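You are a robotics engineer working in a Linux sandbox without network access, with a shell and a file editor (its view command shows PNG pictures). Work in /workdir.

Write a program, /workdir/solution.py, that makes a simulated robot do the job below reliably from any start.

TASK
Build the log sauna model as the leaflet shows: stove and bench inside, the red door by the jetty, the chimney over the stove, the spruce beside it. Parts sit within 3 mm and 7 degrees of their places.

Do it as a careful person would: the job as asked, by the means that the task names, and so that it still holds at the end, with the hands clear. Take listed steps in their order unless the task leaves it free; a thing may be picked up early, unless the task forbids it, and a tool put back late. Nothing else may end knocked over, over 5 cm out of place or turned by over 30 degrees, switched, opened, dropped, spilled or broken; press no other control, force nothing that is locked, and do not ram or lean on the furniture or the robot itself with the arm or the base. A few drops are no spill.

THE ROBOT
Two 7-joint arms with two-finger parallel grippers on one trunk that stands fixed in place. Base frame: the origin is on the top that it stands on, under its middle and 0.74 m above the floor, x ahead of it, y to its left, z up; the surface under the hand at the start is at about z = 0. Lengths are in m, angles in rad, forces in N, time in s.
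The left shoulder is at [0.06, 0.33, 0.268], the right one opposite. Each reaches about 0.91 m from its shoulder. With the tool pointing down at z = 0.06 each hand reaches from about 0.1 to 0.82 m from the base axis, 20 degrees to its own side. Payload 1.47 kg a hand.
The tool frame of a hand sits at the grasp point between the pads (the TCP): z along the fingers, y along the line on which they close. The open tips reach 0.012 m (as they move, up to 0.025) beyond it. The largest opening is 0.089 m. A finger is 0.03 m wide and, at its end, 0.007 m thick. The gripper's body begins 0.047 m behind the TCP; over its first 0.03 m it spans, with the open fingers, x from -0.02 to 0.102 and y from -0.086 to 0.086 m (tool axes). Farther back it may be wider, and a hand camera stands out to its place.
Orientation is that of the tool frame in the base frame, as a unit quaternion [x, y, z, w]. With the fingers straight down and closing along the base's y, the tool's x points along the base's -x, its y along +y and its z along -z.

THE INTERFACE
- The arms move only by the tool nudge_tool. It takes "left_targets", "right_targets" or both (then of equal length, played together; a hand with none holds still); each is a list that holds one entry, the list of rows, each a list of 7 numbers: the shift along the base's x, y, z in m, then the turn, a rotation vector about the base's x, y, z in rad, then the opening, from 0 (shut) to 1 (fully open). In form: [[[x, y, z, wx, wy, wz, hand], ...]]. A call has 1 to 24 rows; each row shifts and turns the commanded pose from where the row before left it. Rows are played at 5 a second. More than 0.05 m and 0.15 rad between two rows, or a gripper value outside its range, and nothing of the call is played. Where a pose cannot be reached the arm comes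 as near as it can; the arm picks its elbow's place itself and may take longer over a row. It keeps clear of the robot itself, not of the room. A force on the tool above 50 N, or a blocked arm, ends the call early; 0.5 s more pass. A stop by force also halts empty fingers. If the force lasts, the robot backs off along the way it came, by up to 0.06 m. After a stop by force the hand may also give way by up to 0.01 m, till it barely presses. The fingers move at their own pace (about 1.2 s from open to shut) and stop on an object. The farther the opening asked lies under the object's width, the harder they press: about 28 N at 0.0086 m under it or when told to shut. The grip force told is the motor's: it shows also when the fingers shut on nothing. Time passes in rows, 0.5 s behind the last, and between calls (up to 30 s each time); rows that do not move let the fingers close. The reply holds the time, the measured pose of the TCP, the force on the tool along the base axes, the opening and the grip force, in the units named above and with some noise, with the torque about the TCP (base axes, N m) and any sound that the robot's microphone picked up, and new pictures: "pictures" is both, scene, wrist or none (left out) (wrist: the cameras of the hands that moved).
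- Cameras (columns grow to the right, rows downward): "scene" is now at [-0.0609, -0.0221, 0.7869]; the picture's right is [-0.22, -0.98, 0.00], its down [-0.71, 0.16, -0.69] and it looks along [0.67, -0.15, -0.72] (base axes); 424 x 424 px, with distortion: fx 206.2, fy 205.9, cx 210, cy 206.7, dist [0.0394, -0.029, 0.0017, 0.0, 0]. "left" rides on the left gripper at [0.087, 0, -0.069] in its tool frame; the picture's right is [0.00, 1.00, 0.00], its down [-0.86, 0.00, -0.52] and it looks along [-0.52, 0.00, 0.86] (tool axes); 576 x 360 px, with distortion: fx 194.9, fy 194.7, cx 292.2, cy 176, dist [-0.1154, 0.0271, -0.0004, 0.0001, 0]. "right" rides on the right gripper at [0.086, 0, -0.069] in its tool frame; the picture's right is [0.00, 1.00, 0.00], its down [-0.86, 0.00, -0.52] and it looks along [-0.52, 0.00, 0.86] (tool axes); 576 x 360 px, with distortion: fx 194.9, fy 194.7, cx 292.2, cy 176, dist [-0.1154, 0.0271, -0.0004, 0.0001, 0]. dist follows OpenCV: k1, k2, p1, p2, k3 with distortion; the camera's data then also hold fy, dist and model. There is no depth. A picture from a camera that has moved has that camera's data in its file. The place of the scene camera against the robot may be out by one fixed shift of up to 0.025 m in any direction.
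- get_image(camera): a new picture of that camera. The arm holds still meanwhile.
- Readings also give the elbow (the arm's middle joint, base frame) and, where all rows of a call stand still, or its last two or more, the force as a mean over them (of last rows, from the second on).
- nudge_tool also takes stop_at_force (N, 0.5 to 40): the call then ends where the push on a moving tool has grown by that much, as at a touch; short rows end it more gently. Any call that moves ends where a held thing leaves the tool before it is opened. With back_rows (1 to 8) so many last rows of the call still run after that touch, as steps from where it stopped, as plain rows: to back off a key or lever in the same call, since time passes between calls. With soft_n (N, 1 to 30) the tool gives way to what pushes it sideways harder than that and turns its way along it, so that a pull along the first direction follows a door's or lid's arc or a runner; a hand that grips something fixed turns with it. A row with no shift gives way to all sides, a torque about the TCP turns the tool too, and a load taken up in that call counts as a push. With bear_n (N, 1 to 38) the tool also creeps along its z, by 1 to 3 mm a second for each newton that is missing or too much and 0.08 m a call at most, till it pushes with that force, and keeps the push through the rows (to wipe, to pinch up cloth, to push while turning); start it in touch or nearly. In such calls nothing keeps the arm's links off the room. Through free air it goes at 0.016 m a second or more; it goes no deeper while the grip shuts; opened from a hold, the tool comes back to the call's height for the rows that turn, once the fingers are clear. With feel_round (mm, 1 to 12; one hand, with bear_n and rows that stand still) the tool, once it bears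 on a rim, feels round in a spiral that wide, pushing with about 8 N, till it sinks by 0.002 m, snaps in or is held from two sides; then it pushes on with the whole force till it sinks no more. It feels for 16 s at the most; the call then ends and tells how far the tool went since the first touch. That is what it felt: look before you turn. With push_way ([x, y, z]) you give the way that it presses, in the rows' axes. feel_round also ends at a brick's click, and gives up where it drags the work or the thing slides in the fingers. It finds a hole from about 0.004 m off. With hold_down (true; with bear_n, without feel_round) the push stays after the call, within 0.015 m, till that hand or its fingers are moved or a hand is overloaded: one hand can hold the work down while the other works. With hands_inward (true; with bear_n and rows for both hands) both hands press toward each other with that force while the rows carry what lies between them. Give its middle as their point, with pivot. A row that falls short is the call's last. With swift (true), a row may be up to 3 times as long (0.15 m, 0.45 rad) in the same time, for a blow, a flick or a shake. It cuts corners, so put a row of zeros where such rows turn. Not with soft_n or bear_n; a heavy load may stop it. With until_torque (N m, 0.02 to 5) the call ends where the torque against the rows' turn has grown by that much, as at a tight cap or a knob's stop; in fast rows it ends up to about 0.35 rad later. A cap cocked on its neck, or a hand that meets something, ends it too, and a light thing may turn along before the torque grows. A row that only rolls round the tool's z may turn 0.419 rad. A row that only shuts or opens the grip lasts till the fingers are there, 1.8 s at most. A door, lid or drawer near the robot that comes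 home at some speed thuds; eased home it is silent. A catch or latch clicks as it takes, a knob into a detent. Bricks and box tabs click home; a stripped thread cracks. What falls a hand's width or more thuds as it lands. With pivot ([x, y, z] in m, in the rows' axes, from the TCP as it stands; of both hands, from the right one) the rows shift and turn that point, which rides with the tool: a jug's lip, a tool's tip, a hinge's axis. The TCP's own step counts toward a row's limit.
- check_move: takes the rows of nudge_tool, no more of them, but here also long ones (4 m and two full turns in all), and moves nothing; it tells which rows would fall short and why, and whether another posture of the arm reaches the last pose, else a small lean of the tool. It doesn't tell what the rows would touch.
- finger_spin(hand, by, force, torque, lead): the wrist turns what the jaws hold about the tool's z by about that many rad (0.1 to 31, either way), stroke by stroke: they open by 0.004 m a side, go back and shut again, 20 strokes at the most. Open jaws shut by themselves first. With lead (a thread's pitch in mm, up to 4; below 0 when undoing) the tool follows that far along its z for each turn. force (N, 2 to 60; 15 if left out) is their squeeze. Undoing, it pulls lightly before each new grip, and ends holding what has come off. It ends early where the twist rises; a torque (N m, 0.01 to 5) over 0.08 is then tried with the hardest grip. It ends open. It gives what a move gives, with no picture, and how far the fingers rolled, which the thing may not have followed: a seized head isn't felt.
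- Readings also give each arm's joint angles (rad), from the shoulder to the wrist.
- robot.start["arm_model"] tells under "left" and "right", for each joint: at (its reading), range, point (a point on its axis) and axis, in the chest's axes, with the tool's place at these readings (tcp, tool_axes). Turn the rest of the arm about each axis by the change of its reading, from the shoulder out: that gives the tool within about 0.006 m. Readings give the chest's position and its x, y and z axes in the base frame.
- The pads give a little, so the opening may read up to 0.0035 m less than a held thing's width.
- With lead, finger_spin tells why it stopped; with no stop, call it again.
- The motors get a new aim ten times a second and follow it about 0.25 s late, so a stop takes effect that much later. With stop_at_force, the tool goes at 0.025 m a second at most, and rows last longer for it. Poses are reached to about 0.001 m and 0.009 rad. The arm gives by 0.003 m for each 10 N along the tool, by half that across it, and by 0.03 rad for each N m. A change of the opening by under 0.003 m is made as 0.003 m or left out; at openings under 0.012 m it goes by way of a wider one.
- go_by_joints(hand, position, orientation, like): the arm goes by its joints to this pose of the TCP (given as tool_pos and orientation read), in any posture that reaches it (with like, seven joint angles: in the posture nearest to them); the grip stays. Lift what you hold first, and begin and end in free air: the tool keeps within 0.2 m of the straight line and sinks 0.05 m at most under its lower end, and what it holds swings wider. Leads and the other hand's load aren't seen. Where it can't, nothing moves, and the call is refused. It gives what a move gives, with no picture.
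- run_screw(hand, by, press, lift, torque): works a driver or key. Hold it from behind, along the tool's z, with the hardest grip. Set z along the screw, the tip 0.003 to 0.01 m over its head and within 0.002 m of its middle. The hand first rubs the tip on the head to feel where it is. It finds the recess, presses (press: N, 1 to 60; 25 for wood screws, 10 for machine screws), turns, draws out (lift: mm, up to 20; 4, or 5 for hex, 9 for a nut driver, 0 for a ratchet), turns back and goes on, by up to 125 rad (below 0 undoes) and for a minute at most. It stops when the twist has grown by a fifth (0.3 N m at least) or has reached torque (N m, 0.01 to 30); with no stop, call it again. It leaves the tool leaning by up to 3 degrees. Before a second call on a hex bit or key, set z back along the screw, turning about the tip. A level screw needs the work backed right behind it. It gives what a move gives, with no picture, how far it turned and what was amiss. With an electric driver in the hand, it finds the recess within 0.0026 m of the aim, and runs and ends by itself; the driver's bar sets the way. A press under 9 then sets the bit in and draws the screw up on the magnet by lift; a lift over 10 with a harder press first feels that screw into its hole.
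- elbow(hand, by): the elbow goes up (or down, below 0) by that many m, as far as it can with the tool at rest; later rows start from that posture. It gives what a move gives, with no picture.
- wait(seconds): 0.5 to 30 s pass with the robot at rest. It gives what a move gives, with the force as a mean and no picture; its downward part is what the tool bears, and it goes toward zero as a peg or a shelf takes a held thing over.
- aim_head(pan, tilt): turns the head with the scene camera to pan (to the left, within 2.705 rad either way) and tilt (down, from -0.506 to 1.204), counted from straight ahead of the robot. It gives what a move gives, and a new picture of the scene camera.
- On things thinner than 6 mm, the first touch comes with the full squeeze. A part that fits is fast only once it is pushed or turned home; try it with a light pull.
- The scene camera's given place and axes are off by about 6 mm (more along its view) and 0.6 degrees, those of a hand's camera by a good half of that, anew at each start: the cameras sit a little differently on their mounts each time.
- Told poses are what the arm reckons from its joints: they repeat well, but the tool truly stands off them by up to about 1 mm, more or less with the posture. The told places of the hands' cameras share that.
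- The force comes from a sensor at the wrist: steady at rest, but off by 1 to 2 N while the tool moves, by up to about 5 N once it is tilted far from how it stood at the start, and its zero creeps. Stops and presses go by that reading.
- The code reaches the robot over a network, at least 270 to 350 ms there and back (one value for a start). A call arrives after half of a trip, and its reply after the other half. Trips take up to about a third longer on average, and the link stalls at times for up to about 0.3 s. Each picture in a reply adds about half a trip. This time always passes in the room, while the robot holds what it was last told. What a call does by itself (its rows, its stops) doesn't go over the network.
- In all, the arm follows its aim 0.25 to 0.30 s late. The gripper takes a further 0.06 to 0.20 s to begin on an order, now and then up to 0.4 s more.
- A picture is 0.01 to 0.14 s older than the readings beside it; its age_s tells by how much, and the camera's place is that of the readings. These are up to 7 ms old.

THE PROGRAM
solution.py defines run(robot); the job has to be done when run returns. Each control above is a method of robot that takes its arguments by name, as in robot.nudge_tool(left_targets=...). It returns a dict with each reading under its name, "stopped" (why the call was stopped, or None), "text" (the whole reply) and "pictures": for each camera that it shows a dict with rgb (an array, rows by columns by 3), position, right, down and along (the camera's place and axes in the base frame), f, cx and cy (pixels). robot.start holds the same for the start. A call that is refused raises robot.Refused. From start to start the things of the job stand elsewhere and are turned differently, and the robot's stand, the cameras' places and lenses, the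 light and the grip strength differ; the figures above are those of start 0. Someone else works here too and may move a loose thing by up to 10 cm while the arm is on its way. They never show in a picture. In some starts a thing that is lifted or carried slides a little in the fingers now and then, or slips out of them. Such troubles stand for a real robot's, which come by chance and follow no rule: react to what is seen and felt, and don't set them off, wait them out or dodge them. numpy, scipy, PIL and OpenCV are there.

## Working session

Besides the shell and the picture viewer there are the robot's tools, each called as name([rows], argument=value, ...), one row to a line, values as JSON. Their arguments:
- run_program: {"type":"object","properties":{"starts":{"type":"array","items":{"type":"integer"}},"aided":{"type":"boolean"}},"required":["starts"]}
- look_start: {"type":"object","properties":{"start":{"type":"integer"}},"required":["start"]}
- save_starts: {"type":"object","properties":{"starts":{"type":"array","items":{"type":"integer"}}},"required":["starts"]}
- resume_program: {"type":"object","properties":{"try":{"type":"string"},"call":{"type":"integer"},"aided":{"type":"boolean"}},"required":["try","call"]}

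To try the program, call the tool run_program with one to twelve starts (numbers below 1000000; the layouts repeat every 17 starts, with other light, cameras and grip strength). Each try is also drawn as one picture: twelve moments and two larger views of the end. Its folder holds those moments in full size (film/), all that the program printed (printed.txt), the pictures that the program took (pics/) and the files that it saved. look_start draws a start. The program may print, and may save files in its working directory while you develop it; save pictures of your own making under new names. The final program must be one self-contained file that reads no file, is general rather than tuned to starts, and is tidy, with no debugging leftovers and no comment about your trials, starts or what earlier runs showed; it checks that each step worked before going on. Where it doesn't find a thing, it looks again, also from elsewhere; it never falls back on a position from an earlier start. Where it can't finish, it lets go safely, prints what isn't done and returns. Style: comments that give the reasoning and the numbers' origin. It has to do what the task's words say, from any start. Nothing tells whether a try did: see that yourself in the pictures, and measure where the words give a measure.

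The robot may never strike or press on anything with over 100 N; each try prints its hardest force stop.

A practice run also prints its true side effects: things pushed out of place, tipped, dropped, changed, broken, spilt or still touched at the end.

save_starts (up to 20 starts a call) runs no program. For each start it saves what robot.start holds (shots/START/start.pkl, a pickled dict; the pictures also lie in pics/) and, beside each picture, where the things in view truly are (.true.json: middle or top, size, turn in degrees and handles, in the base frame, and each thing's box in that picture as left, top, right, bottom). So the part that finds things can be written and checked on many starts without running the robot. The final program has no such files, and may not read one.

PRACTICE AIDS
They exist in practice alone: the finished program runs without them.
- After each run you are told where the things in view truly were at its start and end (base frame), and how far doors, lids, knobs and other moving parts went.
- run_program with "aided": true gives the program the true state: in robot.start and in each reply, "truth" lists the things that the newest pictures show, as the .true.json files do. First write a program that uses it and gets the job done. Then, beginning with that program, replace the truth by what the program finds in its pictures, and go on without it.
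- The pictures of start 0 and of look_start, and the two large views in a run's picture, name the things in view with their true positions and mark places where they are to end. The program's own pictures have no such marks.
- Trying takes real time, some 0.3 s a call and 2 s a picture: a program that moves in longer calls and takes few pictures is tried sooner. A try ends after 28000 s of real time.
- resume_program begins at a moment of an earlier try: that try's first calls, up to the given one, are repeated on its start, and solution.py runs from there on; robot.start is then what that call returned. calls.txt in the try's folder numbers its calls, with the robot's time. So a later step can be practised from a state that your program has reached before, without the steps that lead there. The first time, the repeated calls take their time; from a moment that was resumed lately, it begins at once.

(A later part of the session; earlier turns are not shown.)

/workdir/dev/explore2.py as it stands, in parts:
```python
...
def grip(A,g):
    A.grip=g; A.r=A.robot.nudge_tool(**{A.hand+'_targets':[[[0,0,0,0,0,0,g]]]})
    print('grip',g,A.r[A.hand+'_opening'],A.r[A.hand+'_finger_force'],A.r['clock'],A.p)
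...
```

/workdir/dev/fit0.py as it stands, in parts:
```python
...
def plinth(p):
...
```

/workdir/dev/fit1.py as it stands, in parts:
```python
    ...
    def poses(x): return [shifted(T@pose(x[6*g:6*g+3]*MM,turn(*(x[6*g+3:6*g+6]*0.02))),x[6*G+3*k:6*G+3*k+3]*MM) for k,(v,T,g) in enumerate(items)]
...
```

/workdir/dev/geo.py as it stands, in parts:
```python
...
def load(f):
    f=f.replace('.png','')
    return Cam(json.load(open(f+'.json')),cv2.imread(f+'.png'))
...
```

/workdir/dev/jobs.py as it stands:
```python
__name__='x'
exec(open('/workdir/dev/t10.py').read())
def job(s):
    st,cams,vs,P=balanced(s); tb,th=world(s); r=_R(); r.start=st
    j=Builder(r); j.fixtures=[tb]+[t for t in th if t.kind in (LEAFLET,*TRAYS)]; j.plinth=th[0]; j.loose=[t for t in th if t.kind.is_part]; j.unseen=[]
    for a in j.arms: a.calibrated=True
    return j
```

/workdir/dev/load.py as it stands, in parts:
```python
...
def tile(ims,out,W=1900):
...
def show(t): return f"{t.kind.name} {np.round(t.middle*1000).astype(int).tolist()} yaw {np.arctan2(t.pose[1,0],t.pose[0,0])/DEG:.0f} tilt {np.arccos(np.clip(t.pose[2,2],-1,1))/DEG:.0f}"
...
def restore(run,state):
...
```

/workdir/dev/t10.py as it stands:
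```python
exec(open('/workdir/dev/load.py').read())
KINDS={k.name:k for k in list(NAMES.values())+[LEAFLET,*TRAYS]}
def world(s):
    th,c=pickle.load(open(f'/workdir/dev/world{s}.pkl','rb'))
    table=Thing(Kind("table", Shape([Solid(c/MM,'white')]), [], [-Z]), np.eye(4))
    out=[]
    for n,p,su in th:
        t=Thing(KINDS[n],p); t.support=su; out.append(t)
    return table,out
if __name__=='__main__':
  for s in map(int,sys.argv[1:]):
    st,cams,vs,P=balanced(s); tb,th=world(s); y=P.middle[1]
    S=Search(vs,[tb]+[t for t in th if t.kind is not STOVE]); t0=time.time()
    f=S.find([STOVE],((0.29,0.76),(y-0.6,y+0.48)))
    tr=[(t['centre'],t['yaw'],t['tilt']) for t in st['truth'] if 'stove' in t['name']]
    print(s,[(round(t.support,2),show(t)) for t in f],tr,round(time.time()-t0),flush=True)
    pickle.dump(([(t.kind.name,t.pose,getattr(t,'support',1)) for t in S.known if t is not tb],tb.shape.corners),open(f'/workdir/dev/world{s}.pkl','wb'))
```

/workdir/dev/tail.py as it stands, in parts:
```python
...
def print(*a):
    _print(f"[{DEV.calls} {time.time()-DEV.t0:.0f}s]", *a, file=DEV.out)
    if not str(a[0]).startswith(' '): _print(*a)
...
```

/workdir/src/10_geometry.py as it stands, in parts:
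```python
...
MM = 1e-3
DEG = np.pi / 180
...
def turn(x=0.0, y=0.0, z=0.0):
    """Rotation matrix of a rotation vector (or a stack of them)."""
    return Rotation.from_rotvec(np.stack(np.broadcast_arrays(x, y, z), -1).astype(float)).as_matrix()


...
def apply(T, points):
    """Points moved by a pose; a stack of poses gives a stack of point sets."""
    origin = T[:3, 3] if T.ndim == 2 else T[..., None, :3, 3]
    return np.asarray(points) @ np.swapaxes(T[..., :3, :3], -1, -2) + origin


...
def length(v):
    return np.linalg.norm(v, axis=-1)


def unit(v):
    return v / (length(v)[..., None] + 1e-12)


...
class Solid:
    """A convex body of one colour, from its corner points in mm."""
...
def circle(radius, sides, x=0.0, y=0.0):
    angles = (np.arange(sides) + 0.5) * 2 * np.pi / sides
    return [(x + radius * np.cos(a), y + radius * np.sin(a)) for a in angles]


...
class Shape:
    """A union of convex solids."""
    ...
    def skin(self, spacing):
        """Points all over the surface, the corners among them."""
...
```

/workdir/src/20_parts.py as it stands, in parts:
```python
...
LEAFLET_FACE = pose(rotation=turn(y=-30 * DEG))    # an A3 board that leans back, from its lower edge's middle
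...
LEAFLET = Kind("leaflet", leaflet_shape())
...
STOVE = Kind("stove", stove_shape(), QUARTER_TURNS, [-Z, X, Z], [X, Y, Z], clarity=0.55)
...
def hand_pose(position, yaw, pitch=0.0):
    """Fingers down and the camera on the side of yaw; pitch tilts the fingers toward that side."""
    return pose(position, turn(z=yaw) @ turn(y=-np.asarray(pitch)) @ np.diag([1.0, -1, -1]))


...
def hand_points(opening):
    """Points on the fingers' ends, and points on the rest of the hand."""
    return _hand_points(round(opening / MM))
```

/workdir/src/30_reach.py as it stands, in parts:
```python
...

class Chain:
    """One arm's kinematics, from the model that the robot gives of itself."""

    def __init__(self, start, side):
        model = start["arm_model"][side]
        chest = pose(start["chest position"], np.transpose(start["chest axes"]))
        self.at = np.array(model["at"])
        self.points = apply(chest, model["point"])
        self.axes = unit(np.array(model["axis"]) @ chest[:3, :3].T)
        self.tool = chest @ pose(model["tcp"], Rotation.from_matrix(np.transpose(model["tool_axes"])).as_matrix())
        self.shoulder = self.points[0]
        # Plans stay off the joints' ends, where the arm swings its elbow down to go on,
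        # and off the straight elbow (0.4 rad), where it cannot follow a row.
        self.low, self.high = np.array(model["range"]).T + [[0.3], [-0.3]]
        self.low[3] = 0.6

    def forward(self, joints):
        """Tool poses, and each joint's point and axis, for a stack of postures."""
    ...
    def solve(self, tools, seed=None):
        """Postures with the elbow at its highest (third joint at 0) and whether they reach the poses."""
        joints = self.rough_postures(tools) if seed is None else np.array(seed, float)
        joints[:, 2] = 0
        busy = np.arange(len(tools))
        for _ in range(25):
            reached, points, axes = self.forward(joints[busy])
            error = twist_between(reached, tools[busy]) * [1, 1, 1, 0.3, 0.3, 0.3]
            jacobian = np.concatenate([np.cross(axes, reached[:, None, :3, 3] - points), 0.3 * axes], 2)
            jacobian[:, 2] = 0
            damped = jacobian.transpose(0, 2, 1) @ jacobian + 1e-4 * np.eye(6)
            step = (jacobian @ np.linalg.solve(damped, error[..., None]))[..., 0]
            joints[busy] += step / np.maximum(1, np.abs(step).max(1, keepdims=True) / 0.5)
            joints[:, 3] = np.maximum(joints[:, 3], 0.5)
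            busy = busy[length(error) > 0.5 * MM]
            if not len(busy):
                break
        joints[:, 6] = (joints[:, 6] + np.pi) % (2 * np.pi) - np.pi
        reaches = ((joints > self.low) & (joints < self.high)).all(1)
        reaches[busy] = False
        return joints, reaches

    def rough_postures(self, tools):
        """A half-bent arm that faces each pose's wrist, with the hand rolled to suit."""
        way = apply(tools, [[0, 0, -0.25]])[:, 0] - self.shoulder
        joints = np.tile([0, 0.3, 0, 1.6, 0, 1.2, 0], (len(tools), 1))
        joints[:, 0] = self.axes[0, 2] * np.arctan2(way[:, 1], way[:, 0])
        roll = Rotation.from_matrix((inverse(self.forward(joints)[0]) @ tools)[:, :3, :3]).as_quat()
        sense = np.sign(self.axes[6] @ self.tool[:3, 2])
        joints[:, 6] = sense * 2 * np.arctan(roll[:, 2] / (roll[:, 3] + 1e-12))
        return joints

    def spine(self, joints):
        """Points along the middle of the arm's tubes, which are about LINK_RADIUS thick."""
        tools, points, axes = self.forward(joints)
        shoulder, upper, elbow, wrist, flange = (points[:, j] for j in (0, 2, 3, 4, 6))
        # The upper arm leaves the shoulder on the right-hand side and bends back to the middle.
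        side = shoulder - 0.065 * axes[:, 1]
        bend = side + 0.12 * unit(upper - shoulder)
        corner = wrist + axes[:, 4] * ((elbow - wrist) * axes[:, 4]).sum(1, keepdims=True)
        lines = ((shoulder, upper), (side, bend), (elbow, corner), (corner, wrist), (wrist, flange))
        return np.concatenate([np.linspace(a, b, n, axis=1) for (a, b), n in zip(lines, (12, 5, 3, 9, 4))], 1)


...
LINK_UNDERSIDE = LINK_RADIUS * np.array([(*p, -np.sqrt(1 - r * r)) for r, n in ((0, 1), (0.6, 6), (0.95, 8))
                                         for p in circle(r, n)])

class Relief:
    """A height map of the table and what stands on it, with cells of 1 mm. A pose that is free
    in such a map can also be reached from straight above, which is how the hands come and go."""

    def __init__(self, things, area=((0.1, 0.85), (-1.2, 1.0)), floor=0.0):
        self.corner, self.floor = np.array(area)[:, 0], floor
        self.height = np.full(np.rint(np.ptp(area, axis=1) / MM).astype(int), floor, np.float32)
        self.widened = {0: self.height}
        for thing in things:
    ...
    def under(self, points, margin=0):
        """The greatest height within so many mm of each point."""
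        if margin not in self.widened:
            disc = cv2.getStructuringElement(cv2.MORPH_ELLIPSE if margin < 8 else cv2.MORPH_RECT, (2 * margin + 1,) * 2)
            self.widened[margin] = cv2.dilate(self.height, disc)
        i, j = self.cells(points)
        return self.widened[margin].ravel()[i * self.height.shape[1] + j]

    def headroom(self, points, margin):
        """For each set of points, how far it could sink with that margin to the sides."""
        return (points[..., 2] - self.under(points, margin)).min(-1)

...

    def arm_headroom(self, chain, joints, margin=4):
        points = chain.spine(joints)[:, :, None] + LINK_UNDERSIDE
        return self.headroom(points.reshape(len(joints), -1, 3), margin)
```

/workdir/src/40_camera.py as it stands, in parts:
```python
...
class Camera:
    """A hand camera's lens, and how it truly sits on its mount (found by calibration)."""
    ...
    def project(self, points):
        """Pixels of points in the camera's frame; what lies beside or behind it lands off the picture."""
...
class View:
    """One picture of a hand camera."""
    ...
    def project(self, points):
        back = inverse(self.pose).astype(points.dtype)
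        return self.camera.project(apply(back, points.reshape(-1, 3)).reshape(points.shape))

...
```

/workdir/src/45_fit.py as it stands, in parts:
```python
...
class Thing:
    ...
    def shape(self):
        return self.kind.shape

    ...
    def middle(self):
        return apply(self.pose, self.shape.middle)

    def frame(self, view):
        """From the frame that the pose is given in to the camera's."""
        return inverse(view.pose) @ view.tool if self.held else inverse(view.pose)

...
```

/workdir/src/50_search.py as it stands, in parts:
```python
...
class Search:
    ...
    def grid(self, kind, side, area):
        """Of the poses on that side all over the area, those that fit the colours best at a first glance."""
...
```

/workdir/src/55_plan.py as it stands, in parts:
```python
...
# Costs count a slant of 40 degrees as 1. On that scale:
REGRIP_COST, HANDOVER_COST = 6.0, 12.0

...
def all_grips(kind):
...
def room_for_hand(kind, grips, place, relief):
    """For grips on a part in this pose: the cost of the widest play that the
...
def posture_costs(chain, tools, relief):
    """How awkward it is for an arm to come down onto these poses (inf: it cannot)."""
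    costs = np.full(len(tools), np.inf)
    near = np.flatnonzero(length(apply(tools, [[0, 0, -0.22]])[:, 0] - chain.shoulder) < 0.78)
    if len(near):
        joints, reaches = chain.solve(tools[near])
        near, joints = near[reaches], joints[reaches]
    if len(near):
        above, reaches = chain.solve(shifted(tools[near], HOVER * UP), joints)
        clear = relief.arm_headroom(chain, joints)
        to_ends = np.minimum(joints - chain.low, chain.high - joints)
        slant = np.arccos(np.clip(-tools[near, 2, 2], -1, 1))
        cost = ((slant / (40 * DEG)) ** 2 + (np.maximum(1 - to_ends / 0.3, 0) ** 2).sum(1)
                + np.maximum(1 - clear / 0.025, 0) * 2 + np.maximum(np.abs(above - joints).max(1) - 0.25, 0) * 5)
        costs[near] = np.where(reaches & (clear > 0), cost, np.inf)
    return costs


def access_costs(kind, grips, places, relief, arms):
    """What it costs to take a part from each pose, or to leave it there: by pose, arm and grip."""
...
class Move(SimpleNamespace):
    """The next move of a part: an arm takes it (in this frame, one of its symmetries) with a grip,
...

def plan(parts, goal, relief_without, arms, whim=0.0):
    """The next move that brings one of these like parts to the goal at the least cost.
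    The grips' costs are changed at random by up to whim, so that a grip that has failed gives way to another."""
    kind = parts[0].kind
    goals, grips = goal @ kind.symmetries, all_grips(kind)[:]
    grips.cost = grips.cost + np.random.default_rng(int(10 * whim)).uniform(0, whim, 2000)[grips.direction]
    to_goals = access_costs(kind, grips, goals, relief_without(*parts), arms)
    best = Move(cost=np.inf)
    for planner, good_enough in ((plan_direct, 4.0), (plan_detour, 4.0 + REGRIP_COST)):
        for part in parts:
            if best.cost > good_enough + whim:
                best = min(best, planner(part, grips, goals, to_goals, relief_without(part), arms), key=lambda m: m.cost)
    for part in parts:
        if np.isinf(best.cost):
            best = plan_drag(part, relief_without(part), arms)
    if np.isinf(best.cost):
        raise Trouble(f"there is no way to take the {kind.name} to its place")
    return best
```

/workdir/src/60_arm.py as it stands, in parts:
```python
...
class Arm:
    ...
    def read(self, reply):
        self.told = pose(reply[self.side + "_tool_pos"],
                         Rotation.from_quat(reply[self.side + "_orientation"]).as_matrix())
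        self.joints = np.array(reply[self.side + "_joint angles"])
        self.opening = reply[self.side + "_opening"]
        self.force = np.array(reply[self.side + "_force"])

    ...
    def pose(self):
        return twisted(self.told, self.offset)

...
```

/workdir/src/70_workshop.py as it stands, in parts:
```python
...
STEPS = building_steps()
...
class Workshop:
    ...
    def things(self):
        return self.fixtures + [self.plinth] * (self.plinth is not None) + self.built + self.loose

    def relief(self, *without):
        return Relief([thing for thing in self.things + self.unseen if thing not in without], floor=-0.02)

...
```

View /workdir/v/a.png

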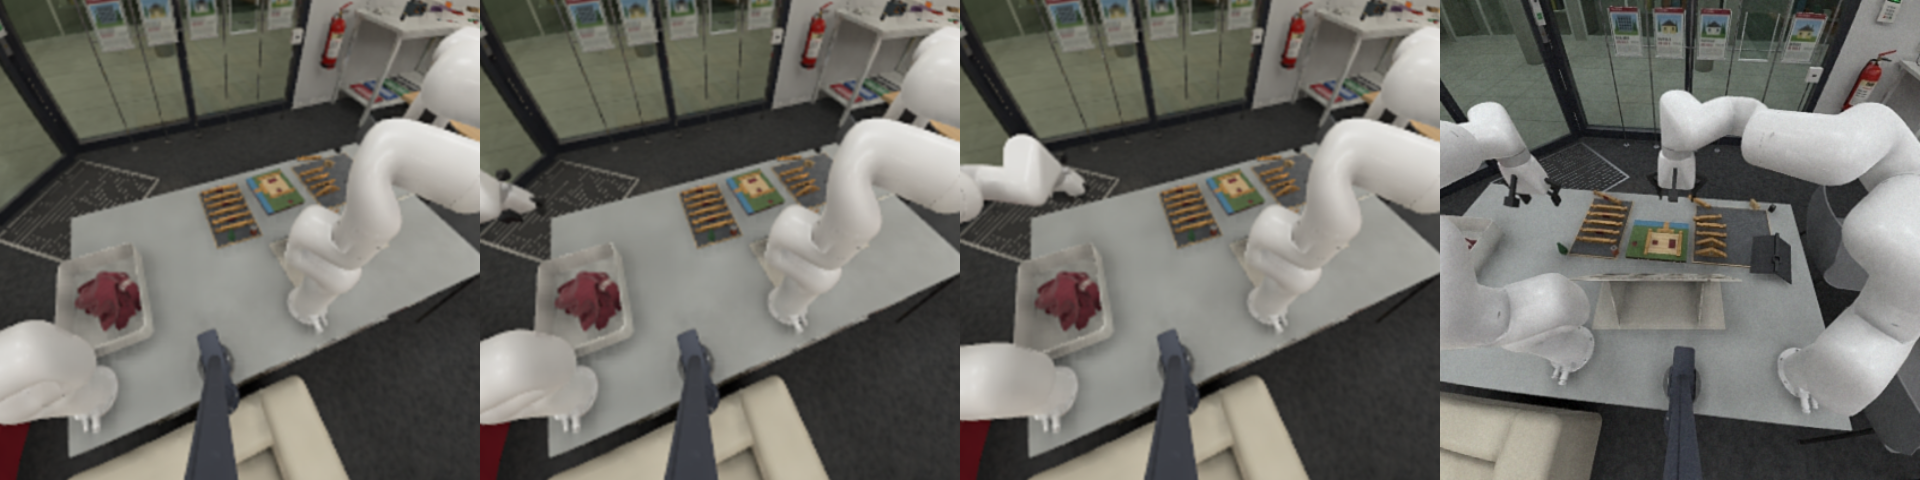

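```bash
cd /workdir && cat > dev/t9.py <<'E'
exec(open('/workdir/dev/load.py').read())
ims=[]
for s in (7,3,9):
    st=pickle.load(open(f'shots/{s}/start.pkl','rb')); p=st['pictures']['scene']; v=View(Camera(p),p,0.08)
    im=cv2.resize(p['rgb'][...,::-1],None,fx=1.5,fy=1.5)
    for h in ('left','right'):
        ch=Chain(st,h); T,P,A=ch.forward(np.array([st[h+'_joint angles']])); P,A=P[0],A[0]; u=unit(P[2]-P[0])
        for sg,col in ((1,(0,0,255)),(-1,(255,0,0))):
            pts=[P[0],P[0]+sg*.08*A[1],P[0]+sg*.08*A[1]+.105*u,P[0]+.105*u,P[0]+.19*u,P[3]+sg*.05*A[3],P[3]-sg*.07*A[3]]
            pts=np.vstack([np.linspace(a,b,6) for a,b in zip(pts[:-1],pts[1:])])
            cv2.polylines(im,[np.rint(v.project(pts)*1.5).astype(np.int32)],False,col,1)
    ims.append(im)
tile(ims,'v/a.png',1910)
E
python3 dev/t9.py
```

```text
(no output)
```

View /workdir/v/a.png

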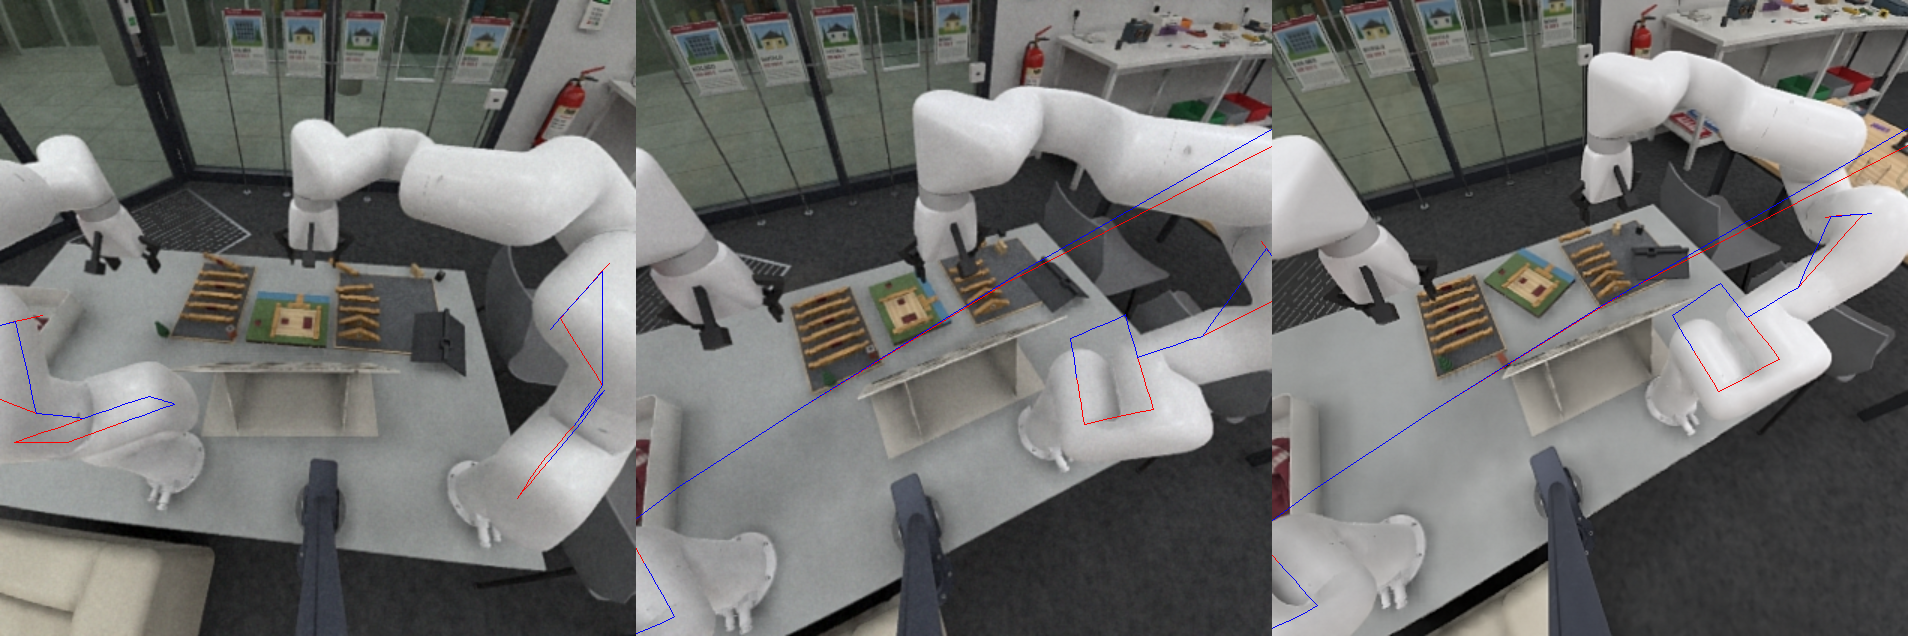

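```bash
cd /workdir && python3 - <<'E'
s=open('src/30_reach.py').read()
s=s.replace('''        """Postures with the elbow at its highest (third joint at 0) and whether they reach the poses."""
        joints = self.rough_postures(tools) if seed is None else np.array(seed, float)
        joints[:, 2] = 0
''','''        """Postures with the elbow up (the third joint stays as in the seed) and whether they reach the poses."""
        joints = self.rough_postures(tools) if seed is None else np.array(seed, float)
''')
s=s.replace('''        joints[:, 0] = self.axes[0, 2] * np.arctan2(way[:, 1], way[:, 0])
''','''        heading = np.arctan2(way[:, 1], way[:, 0])
        # Turned far to the right, the shoulder's bulge would face the leaflet: there the third joint takes a share.
        share = 0.8 * np.clip(heading + 0.45, -0.8, 0)
        joints[:, 0], joints[:, 2] = self.sense * (heading - share), self.sense * share
''')
s=s.replace('''        sense = np.sign(self.axes[6] @ self.tool[:3, 2])
        joints[:, 6] = sense * 2 *''','''        joints[:, 6] = self.sense * 2 *''')
s=s.replace('''        self.shoulder = self.points[0]
''','''        self.shoulder = self.points[0]
        self.sense = np.sign(self.axes[0, 2])       # the left arm counts its odd joints the other way
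''')
a=s.index("    def spine(self"); b=s.index("class Relief:")
s=s[:a]+'''    def skin(self, joints):
        """Points on the arm's links, for a stack of postures."""
        _, points, axes = self.forward(joints)
        frames = ((points[:, origin], self.sense * axes[:, along], axes[:, hinge], link) for origin, along, hinge, link in LINKS)
        return np.concatenate([apply(pose(origin, np.stack([x, y, np.cross(x, y)], -1)).astype(np.float32), link)
                               for origin, x, y, link in frames], 1)


'''+s[b:]
s=s.replace('''class Chain:''','''def link_points(spacing, rollers, collar, top=1.0):
    """Points on the hull of rollers (x, z, from y, to y, radius) and a collar (x, z, radius), up to a height."""
    corners = [(u, y, w) for x, z, y0, y1, radius in rollers for u, w in circle(radius, 12, x, z) for y in (y0, y1)]
    corners += [(collar[0], *p) for p in circle(collar[2], 12, 0, collar[1])]
    points = Shape([Solid(corners, "white")]).skin(spacing * MM)
    return points[points[:, 2] < top].astype(np.float32)


# The links' hulls (mm, from pictures; x along the link, y along its hinge), each after the numbers of the
# joints that give its origin, its x and its y. The upper arm bulges to the left and the forearm to the right.
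LINKS = ((0, 2, 1, link_points(13, [(0, 0, 40, 100, 50), (105, 0, -45, 100, 50)], (195, 0, 48), top=0.01)),
         (0, 2, 3, link_points(16, [(293, -52, 0, 70, 46)], (195, 0, 48), top=-0.01)),
         (3, 4, 3, link_points(16, [(0, 0, -90, 0, 45), (80, 77, -60, 0, 42)], (170, 77, 42), top=0.03)),
         (3, 4, 5, link_points(28, [(342, 77, -90, 70, 44)], (170, 77, 42))),
         (5, 6, 5, link_points(28, [(0, 0, -45, 70, 44), (0, 76, -42, 42, 44)], (97, 76, 44))))


class Chain:''')
s=s.replace('''    def arm_headroom(self, chain, joints, margin=4):
        points = chain.spine(joints)[:, :, None] + LINK_UNDERSIDE
        return self.headroom(points.reshape(len(joints), -1, 3), margin)
''','''    def arm_headroom(self, chain, joints):
        return self.headroom(chain.skin(joints), 7)
''')
open('src/30_reach.py','w').write(s)
E
cat > dev/t9.py <<'E'
exec(open('/workdir/dev/jobs.py').read())
print([len(l[3]) for l in LINKS])
j=restore('013_start33',48); ch=j.right.chain; R=j.relief()
print(R.arm_headroom(ch,np.array([j.right.joints,[2.114,-1.185,-2.653,1.035,0,0,0],[2.086,-1.162,-2.615,1.051,0,0,0]]))*1000, restore('013_start29',65).relief().arm_headroom(ch,np.array([[-0.55,1.03,0,1.04,0.01,0.72,0]]))*1000)
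st,S=pickle.load(open('runs/014_start33/snaps.pkl','rb')); ims=[]
for Pp,qr,ql in (S[0],S[4],S[5]):
    (k,p),=Pp.items(); v=View(Camera(p),p,0.08); uv=v.project(ch.skin(np.array([qr]))[0]); lo=np.maximum(uv.min(0)-10,0).astype(int); hi=(uv.max(0)+10).astype(int)
    im=cv2.resize(p['rgb'][lo[1]:hi[1],lo[0]:hi[0],::-1],None,fx=2.6,fy=2.6)
    for u in (uv-lo)*2.6: cv2.circle(im,tuple(u.astype(int)),1,(0,0,255))
    ims.append(im)
tile(ims,'v/a.png')
for s in STARTS:
    j=job(s); L=[t for t in j.fixtures if t.kind is LEAFLET][0]; tb=j.fixtures[0]
    P=np.vstack([apply(t.pose,t.shape.corners) for t in j.loose+j.fixtures[2:]]); q=P[(P[:,1]>-0.9)&(P[:,1]<L.pose[1,3]+.22)]
    far=[(t.kind.name,round(float(length(t.middle[:2]-ch.shoulder[:2])),2)) for t in j.loose if length(t.middle[:2]-ch.shoulder[:2])>.72 and t.middle[1]<0]
    print(s%17,(L.pose[:2,3]*1000).round(),round(np.arctan2(L.pose[1,0],L.pose[0,0])/DEG),'nearest',(q[q[:,0].argmin()]*1000).round(),'table y',round(tb.shape.low[1],2),far)
E
python3 dev/t9.py
```

```text
[448, 186, 218, 170, 152]
[ 1.87  -3.087  2.751] [3.71]
0 [ 329. -181.] 4 nearest [ 315. -654.    3.] table y -0.93 []
1 [ 327. -528.] 2 nearest [ 382. -309.   -0.] table y -1.22 [('roof', 0.72), ('bench', 0.81), ('short log', 0.73), ('stove', 0.79)]
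2 [ 348. -527.] -2 nearest [ 359. -867.   12.] table y -1.22 [('bench', 0.72), ('stove', 0.86)]
3 [ 337. -182.] 1 nearest [ 341. -542.   12.] table y -0.73 []
5 [ 333. -129.] 3 nearest [ 356. -496.   12.] table y -0.92 []
6 [ 327. -402.] 1 nearest [ 365. -550.    9.] table y -1.13 [('stove', 0.77)]
7 [326. 100.] 4 nearest [ 336. -364.    2.] table y -0.66 []
9 [ 325. -205.] 0 nearest [329.  10.   5.] table y -0.94 []
11 [ 326. -166.] 2 nearest [383. -13.   8.] table y -0.93 []
12 [ 329. -524.] 3 nearest [ 340. -593.   13.] table y -1.03 [('bench', 0.73), ('short log', 0.76), ('stove', 0.86)]
15 [ 335. -521.] 0 nearest [ 293. -850.    3.] table y -1.03 [('bench', 0.82), ('stove', 0.76)]
16 [ 341. -494.] -1 nearest [ 308. -846.   63.] table y -1.03 [('short log', 0.74), ('stove', 0.85)]
```

View /workdir/v/a.png

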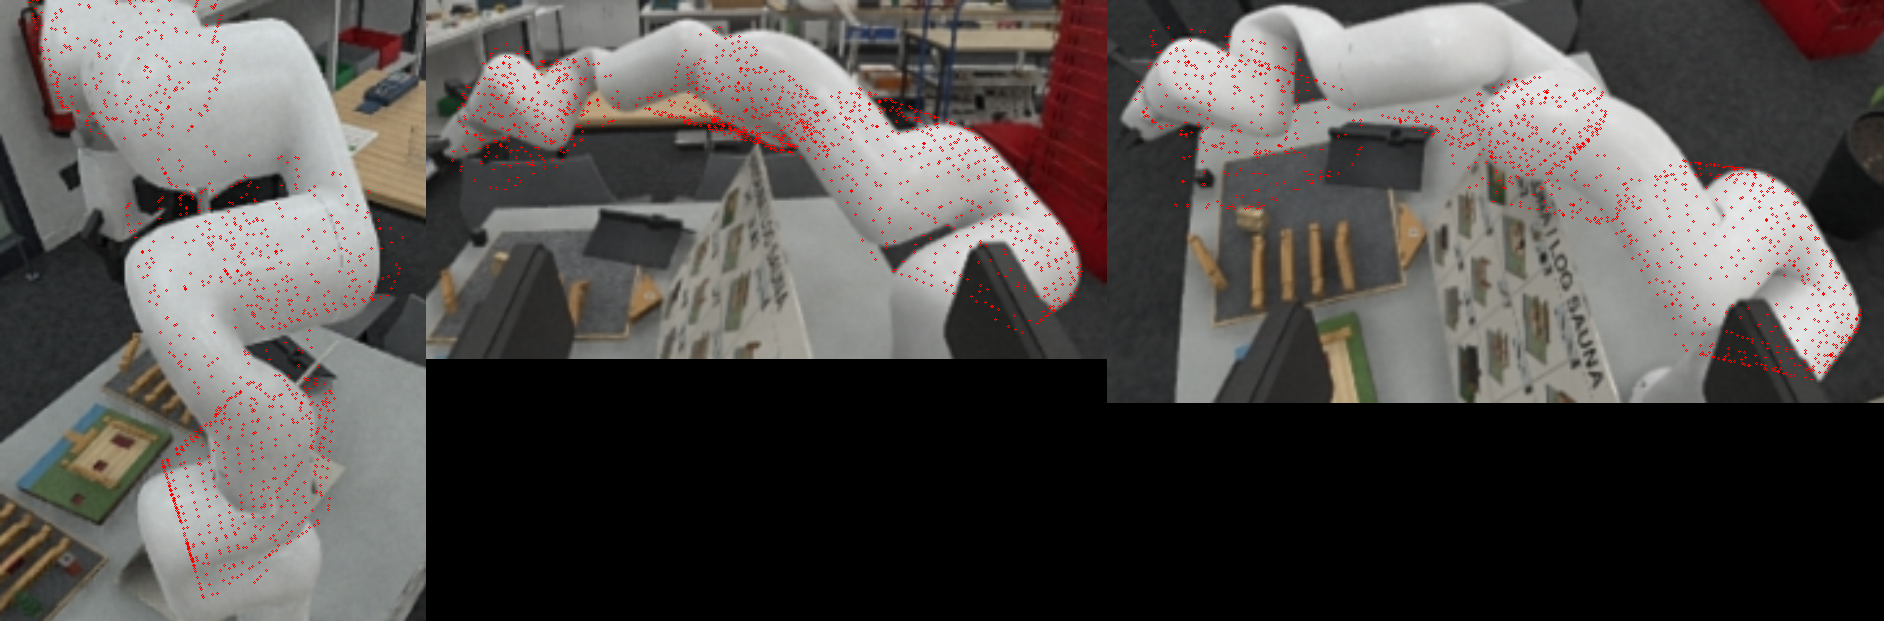

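```bash
cd /workdir && python3 - <<'E'
s=open('src/30_reach.py').read()
s=s.replace('''link_points(16, [(0, 0, -90, 0, 45), (80, 77, -60, 0, 42)], (170, 77, 42), top=0.03)),
         (3, 4, 5, link_points(28, [(342, 77, -90, 70, 44)], (170, 77, 42))),''','''link_points(16, [(0, 0, -90, 0, 45), (110, 77, -90, 30, 42)], (200, 77, 42), top=0.03)),
         (4, 4, 5, link_points(28, [(0, 0, -90, 70, 44)], (-142, 0, 42))),''')
s=s.replace('''        return self.headroom(chain.skin(joints), 7)
''','''        return self.headroom(chain.skin(joints), 7) - chain.margin
''')
s=s.replace('''        self.low[3] = 0.6
''','''        self.low[3] = 0.6
        self.margin = 8 * MM        # the links touch things 4 mm before their hulls here do
''')
open('src/30_reach.py','w').write(s)

s=open('src/55_plan.py').read()
s=s.replace('REGRIP_COST, HANDOVER_COST = 6.0, 12.0','REGRIP_COST, HANDOVER_COST, LEAFLET_COST = 6.0, 12.0, 8.0')
s=s.replace('np.maximum(1 - clear / 0.025, 0) * 2','np.maximum(1 - clear / 0.02, 0) * 3')
a=s.index('def plan(parts')
s=s[:a]+'''def plan(parts, goal, relief_without, arms, whim=0.0):
    """The next move that brings one of these like parts to the goal at the least cost (inf: there is none).
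    The grips' costs are changed at random by up to whim, so that a grip that has failed gives way to another."""
    kind = parts[0].kind
    goals, grips = goal @ kind.symmetries, all_grips(kind)[:]
    grips.cost = grips.cost + np.random.default_rng(int(10 * whim)).uniform(0, whim, 2000)[grips.direction]
    to_goals = access_costs(kind, grips, goals, relief_without(*parts), arms)
    best = Move(cost=np.inf)
    for planner, good_enough in ((plan_direct, 4.0), (plan_detour, 4.0 + REGRIP_COST)):
        for part in parts:
            if best.cost > good_enough + whim:
                best = min(best, planner(part, grips, goals, to_goals, relief_without(part), arms), key=lambda m: m.cost)
    return best


def way_aside(leaflet):
    """Poses that take the leaflet out from under the right upper arm, which cannot sink past its top edge to
    reach far things. It is swung back about its left end, away from the parts, and pushed along its length."""
    end = pose(apply(leaflet.pose, [0, 0.211, 0]))
    swung = pose(end[:3, 3], turn(z=-10 * DEG)) @ pose([0, -0.211, 0])
    # With its left end at y = -0.5 it is clear of that arm and still within the left arm's reach.
    return np.array([leaflet.pose, swung, swung @ pose([0, min(-0.5 - end[1, 3], 0), 0])])


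def leaflet_grip(way, relief, arm):
    """The cost and the tool's pose (in the leaflet's frame) for holding its left edge through these poses."""
    up_slope, dip, roll = (grid.ravel() for grid in np.meshgrid((0.08, 0.11, 0.14), np.arange(6) * 0.15, (0, np.pi)))
    level = np.transpose([Z, X, Y]) * [1, -1, -1]
    tools = LEAFLET_FACE @ pose(np.outer(up_slope, Z) + [-0.002, 0.211, 0], turn(x=dip) @ level @ turn(z=roll))
    costs = 0
    for stands in (way[0] @ tools @ pose(-0.07 * Z), *(way[:, None] @ tools), way[-1] @ tools @ pose(-0.07 * Z)):
        clear = relief.headroom(apply(stands, np.vstack(hand_points(0.05))), 6) > 0.01
        costs = costs + np.where(clear, posture_costs(arm.chain, stands, relief), np.inf)
    return costs.min(), tools[costs.argmin()]


'''
open('src/55_plan.py','w').write(s)
E
cat > dev/t9.py <<'E'
exec(open('/workdir/dev/jobs.py').read())
for s in map(int,sys.argv[1:]):
    j=job(s); L=[t for t in j.fixtures if t.kind is LEAFLET][0]; way=way_aside(L); c,T=leaflet_grip(way,j.relief(L),j.left)
    print(s%17,'grip',round(c,1),(way[0]@T)[:3,2:].T,np.linalg.det(T),(way[0]@T)[:3,0],[j.left.chain.solve((w@T)[None])[0][0].round(2) for w in way[::2]])
    for t in j.loose:
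        if length(t.middle[:2]-j.right.chain.shoulder[:2])>.72 and t.middle[1]<0 or t.middle[0]<0.4 and t.middle[1]<-0.55:
            seat=[x for k,x in STEPS if k is t.kind][0]; out=[]
            for p in (way[0],way[2]):
                L.pose=p; t0=time.time(); m=plan([t],j.plinth.pose@seat,j.relief,j.arms)
                out.append(f'{m.cost:.1f}'+(f" {m.arm.side[0]}{'H' if m.handover else ''}{'' if m.final else '*'} sl{np.arccos(-(m.part.pose@m.frame@m.grip.tool)[2,2])/DEG:.0f} cl{j.relief().arm_headroom(m.arm.chain,m.arm.chain.solve((m.part.pose@m.frame@m.grip.tool)[None])[0])[0]*1000:.0f}" if np.isfinite(m.cost) else '')+f' {time.time()-t0:.0f}s')
            L.pose=way[0]; print('  ',show(t),out,flush=True)
E
export OMP_NUM_THREADS=1 OPENBLAS_NUM_THREADS=1; python3 dev/t9.py 18 19 23 > v/o1 2>&1 & python3 dev/t9.py 29 32 33 > v/o2 2>&1; wait; cat v/o1 v/o2
```

```text
1 grip 9.1 [[ 0.36  -0.722 -0.59 ]
 [ 0.279 -0.319  0.068]] 1.0 [-0.347 -0.691  0.634] [array([ 0.66,  0.8 ,  0.64,  1.77, -2.4 ,  0.42,  1.43]), array([ 0.98,  1.33,  0.64,  0.93, -1.66,  0.24,  0.4 ])]
   roof [474, -922, 34] yaw 166 tilt 4 ['8.2 r sl30 cl1 1s', '2.4 r sl15 cl48 0s']
   bench [695, -839, 21] yaw 65 tilt 15 ['inf 2s', '5.3 r sl32 cl139 0s']
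   short log [677, -717, 18] yaw 127 tilt 0 ['4.0 r sl15 cl8 1s', '1.8 r sl15 cl138 1s']
   stove [603, -908, 26] yaw -0 tilt 0 ['inf 2s', '3.1 r sl30 cl83 1s']
2 grip 9.1 [[ 0.32  -0.741 -0.59 ]
 [ 0.298 -0.314  0.094]] 1.0 [-0.385 -0.671  0.634] [array([ 0.62,  0.76,  0.63,  1.75, -2.41,  0.3 ,  1.38]), array([ 0.94,  1.28,  0.64,  0.96, -1.55,  0.24,  0.3 ])]
   bench [624, -782, 25] yaw 100 tilt 0 ['2.0 r sl15 cl24 0s', '2.0 r sl15 cl143 0s']
   stove [721, -873, 11] yaw -8 tilt 90 ['inf 1s', '12.6 r* sl60 cl19 1s']
6 grip 9.2 [[ 0.351 -0.727 -0.59 ]
 [ 0.282 -0.191  0.068]] 1.0 [-0.356 -0.687  0.634] [array([ 0.7 ,  0.69,  0.6 ,  2.41,  0.34, -0.88, -1.15]), array([ 0.99,  1.3 ,  0.64,  0.97, -1.74,  0.26,  0.5 ])]
   stove [666, -811, 25] yaw 65 tilt 0 ['inf 2s', '1.8 r sl15 cl132 1s']
12 grip 9.1 [[ 0.374 -0.715 -0.59 ]
 [ 0.278 -0.315  0.068]] 1.0 [-0.334 -0.698  0.634] [array([ 0.66,  0.79,  0.64,  1.79, -2.39,  0.44,  1.44]), array([ 0.98,  1.33,  0.64,  0.93, -1.67,  0.25,  0.41])]
   bench [629, -780, 25] yaw -54 tilt 0 ['9.2 r sl30 cl10 1s', '2.6 r sl15 cl127 0s']
   short log [712, -727, 6] yaw 76 tilt 90 ['inf 1s', 'inf 1s']
   gable [361, -598, 6] yaw 76 tilt 90 ['inf 1s', '34.0 rH* sl15 cl160 1s']
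   stove [712, -896, 10] yaw 64 tilt 90 ['inf 2s', '25.8 r* sl60 cl2 1s']
15 grip 9.1 [[ 0.336 -0.734 -0.59 ]
 [ 0.279 -0.309  0.094]] 1.0 [-0.37  -0.679  0.634] [array([ 0.63,  0.72,  0.64,  1.81, -2.39,  0.35,  1.42]), array([ 0.96,  1.26,  0.64,  1.  , -1.62,  0.26,  0.39])]
   bench [728, -802, 11] yaw 173 tilt 135 ['inf 1s', '29.2 rH* sl30 cl105 5s']
   stove [601, -865, 26] yaw 28 tilt 0 ['5.0 r sl30 cl7 1s', '1.8 r sl15 cl84 1s']
16 grip 9.1 [[ 0.327 -0.738 -0.59 ]
 [ 0.288 -0.282  0.094]] 1.0 [-0.379 -0.674  0.634] [array([ 0.8 ,  0.75,  0.63,  2.08,  0.56, -0.68, -1.4 ]), array([ 0.96,  1.26,  0.64,  0.99, -1.61,  0.25,  0.38])]
   roof [391, -867, 34] yaw 161 tilt 4 ['2.4 r sl16 cl24 1s', '1.7 r sl4 cl127 0s']
   short log [694, -715, 16] yaw 119 tilt 6 ['4.0 r sl24 cl14 1s', '1.7 r sl9 cl150 1s']
   gable [358, -688, 8] yaw 87 tilt 91 ['inf 1s', 'inf 1s']
   stove [709, -885, 17] yaw 87 tilt 0 ['inf 1s', 'inf 1s']
```

```bash
cd /workdir && cat > dev/t9.py <<'E'
exec(open('/workdir/dev/jobs.py').read())
j=job(33); L=[t for t in j.fixtures if t.kind is LEAFLET][0]; ch=j.right.chain; az=np.arctan2(-0.555,0.649)
end=apply(L.pose,[0,0.211,0]); n=np.cumsum([len(l[3]) for l in LINKS])
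for yaw,ye in ((-10,-.5),(-20,-.5),(-10,-.46),(-20,-.46),(-20,-.43)):
    L.pose=pose(end,turn(z=yaw*DEG))@pose([0,-.211+ye-end[1],0]); R=j.relief(); out=[]
    for sl in (40,50,60):
        T=hand_pose([0.709,-0.885,0.018],az,sl*DEG)@pose(-0.02*Z); q,ok=ch.solve(T[None]); P=ch.skin(q)[0]; h=P[:,2]-R.under(P,7)
        out.append((bool(ok[0]),round(q[0,1],2),round(q[0,3],2),[int(x.min()*1000) for x in np.split(h,n[:-1])]))
    print(yaw,ye,*out)
t=[t for t in j.loose if t.kind is STOVE][0]; g=all_grips(STOVE); R=j.relief(t)
for S in STOVE.symmetries:
    c,_=room_for_hand(STOVE,g,t.pose@S,R); T=t.pose@S@g.tool; pc=posture_costs(ch,T,R); ok=np.isfinite(c+pc); q,re=ch.solve(T[np.isfinite(c)])
    print(np.isfinite(c).sum(),np.isfinite(pc).sum(),ok.sum(),re.sum(),np.unique(np.round(np.arccos(-T[np.isfinite(c)][re][:,2,2])/DEG)),np.round(R.arm_headroom(ch,q[re])*1000)[:10] if re.any() else '')
E
python3 dev/t9.py
```

```text
-10 -0.5 (True, np.float64(1.31), np.float64(0.85), [66, 93, 133, 99, 83]) (True, np.float64(1.31), np.float64(0.94), [238, 152, 152, 30, 56]) (True, np.float64(1.34), np.float64(1.04), [16, 70, 103, -13, -13])
-20 -0.5 (True, np.float64(1.31), np.float64(0.85), [-9, 156, 210, 99, 83]) (True, np.float64(1.31), np.float64(0.94), [28, 164, 202, 30, 56]) (True, np.float64(1.34), np.float64(1.04), [-13, 139, 164, -13, -13])
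-10 -0.46 (True, np.float64(1.31), np.float64(0.85), [-2, 90, 133, 99, 83]) (True, np.float64(1.31), np.float64(0.94), [-1, 100, 152, 30, 56]) (True, np.float64(1.34), np.float64(1.04), [-7, 70, 103, -13, -13])
-20 -0.46 (True, np.float64(1.31), np.float64(0.85), [-11, 155, 210, 99, 83]) (True, np.float64(1.31), np.float64(0.94), [-14, 162, 202, 30, 56]) (True, np.float64(1.34), np.float64(1.04), [-15, 139, 164, -13, -13])
-20 -0.43 (True, np.float64(1.31), np.float64(0.85), [-16, 155, 210, 99, 83]) (True, np.float64(1.31), np.float64(0.94), [-16, 162, 202, 30, 56]) (True, np.float64(1.34), np.float64(1.04), [-19, 139, 164, -13, -13])
1226 0 0 23 [45. 60.] [-29. -30. -32. -35. -28. -30. -32. -34. -28. -30.]
1225 0 0 25 [45. 60.] [-33. -33. -28. -30. -32. -34. -28. -30. -32. -34.]
1224 0 0 25 [45. 60.] [-33. -33. -28. -30. -32. -34. -28. -30. -32. -34.]
1225 0 0 23 [45. 60.] [-29. -30. -32. -35. -28. -30. -32. -34. -28. -30.]
```

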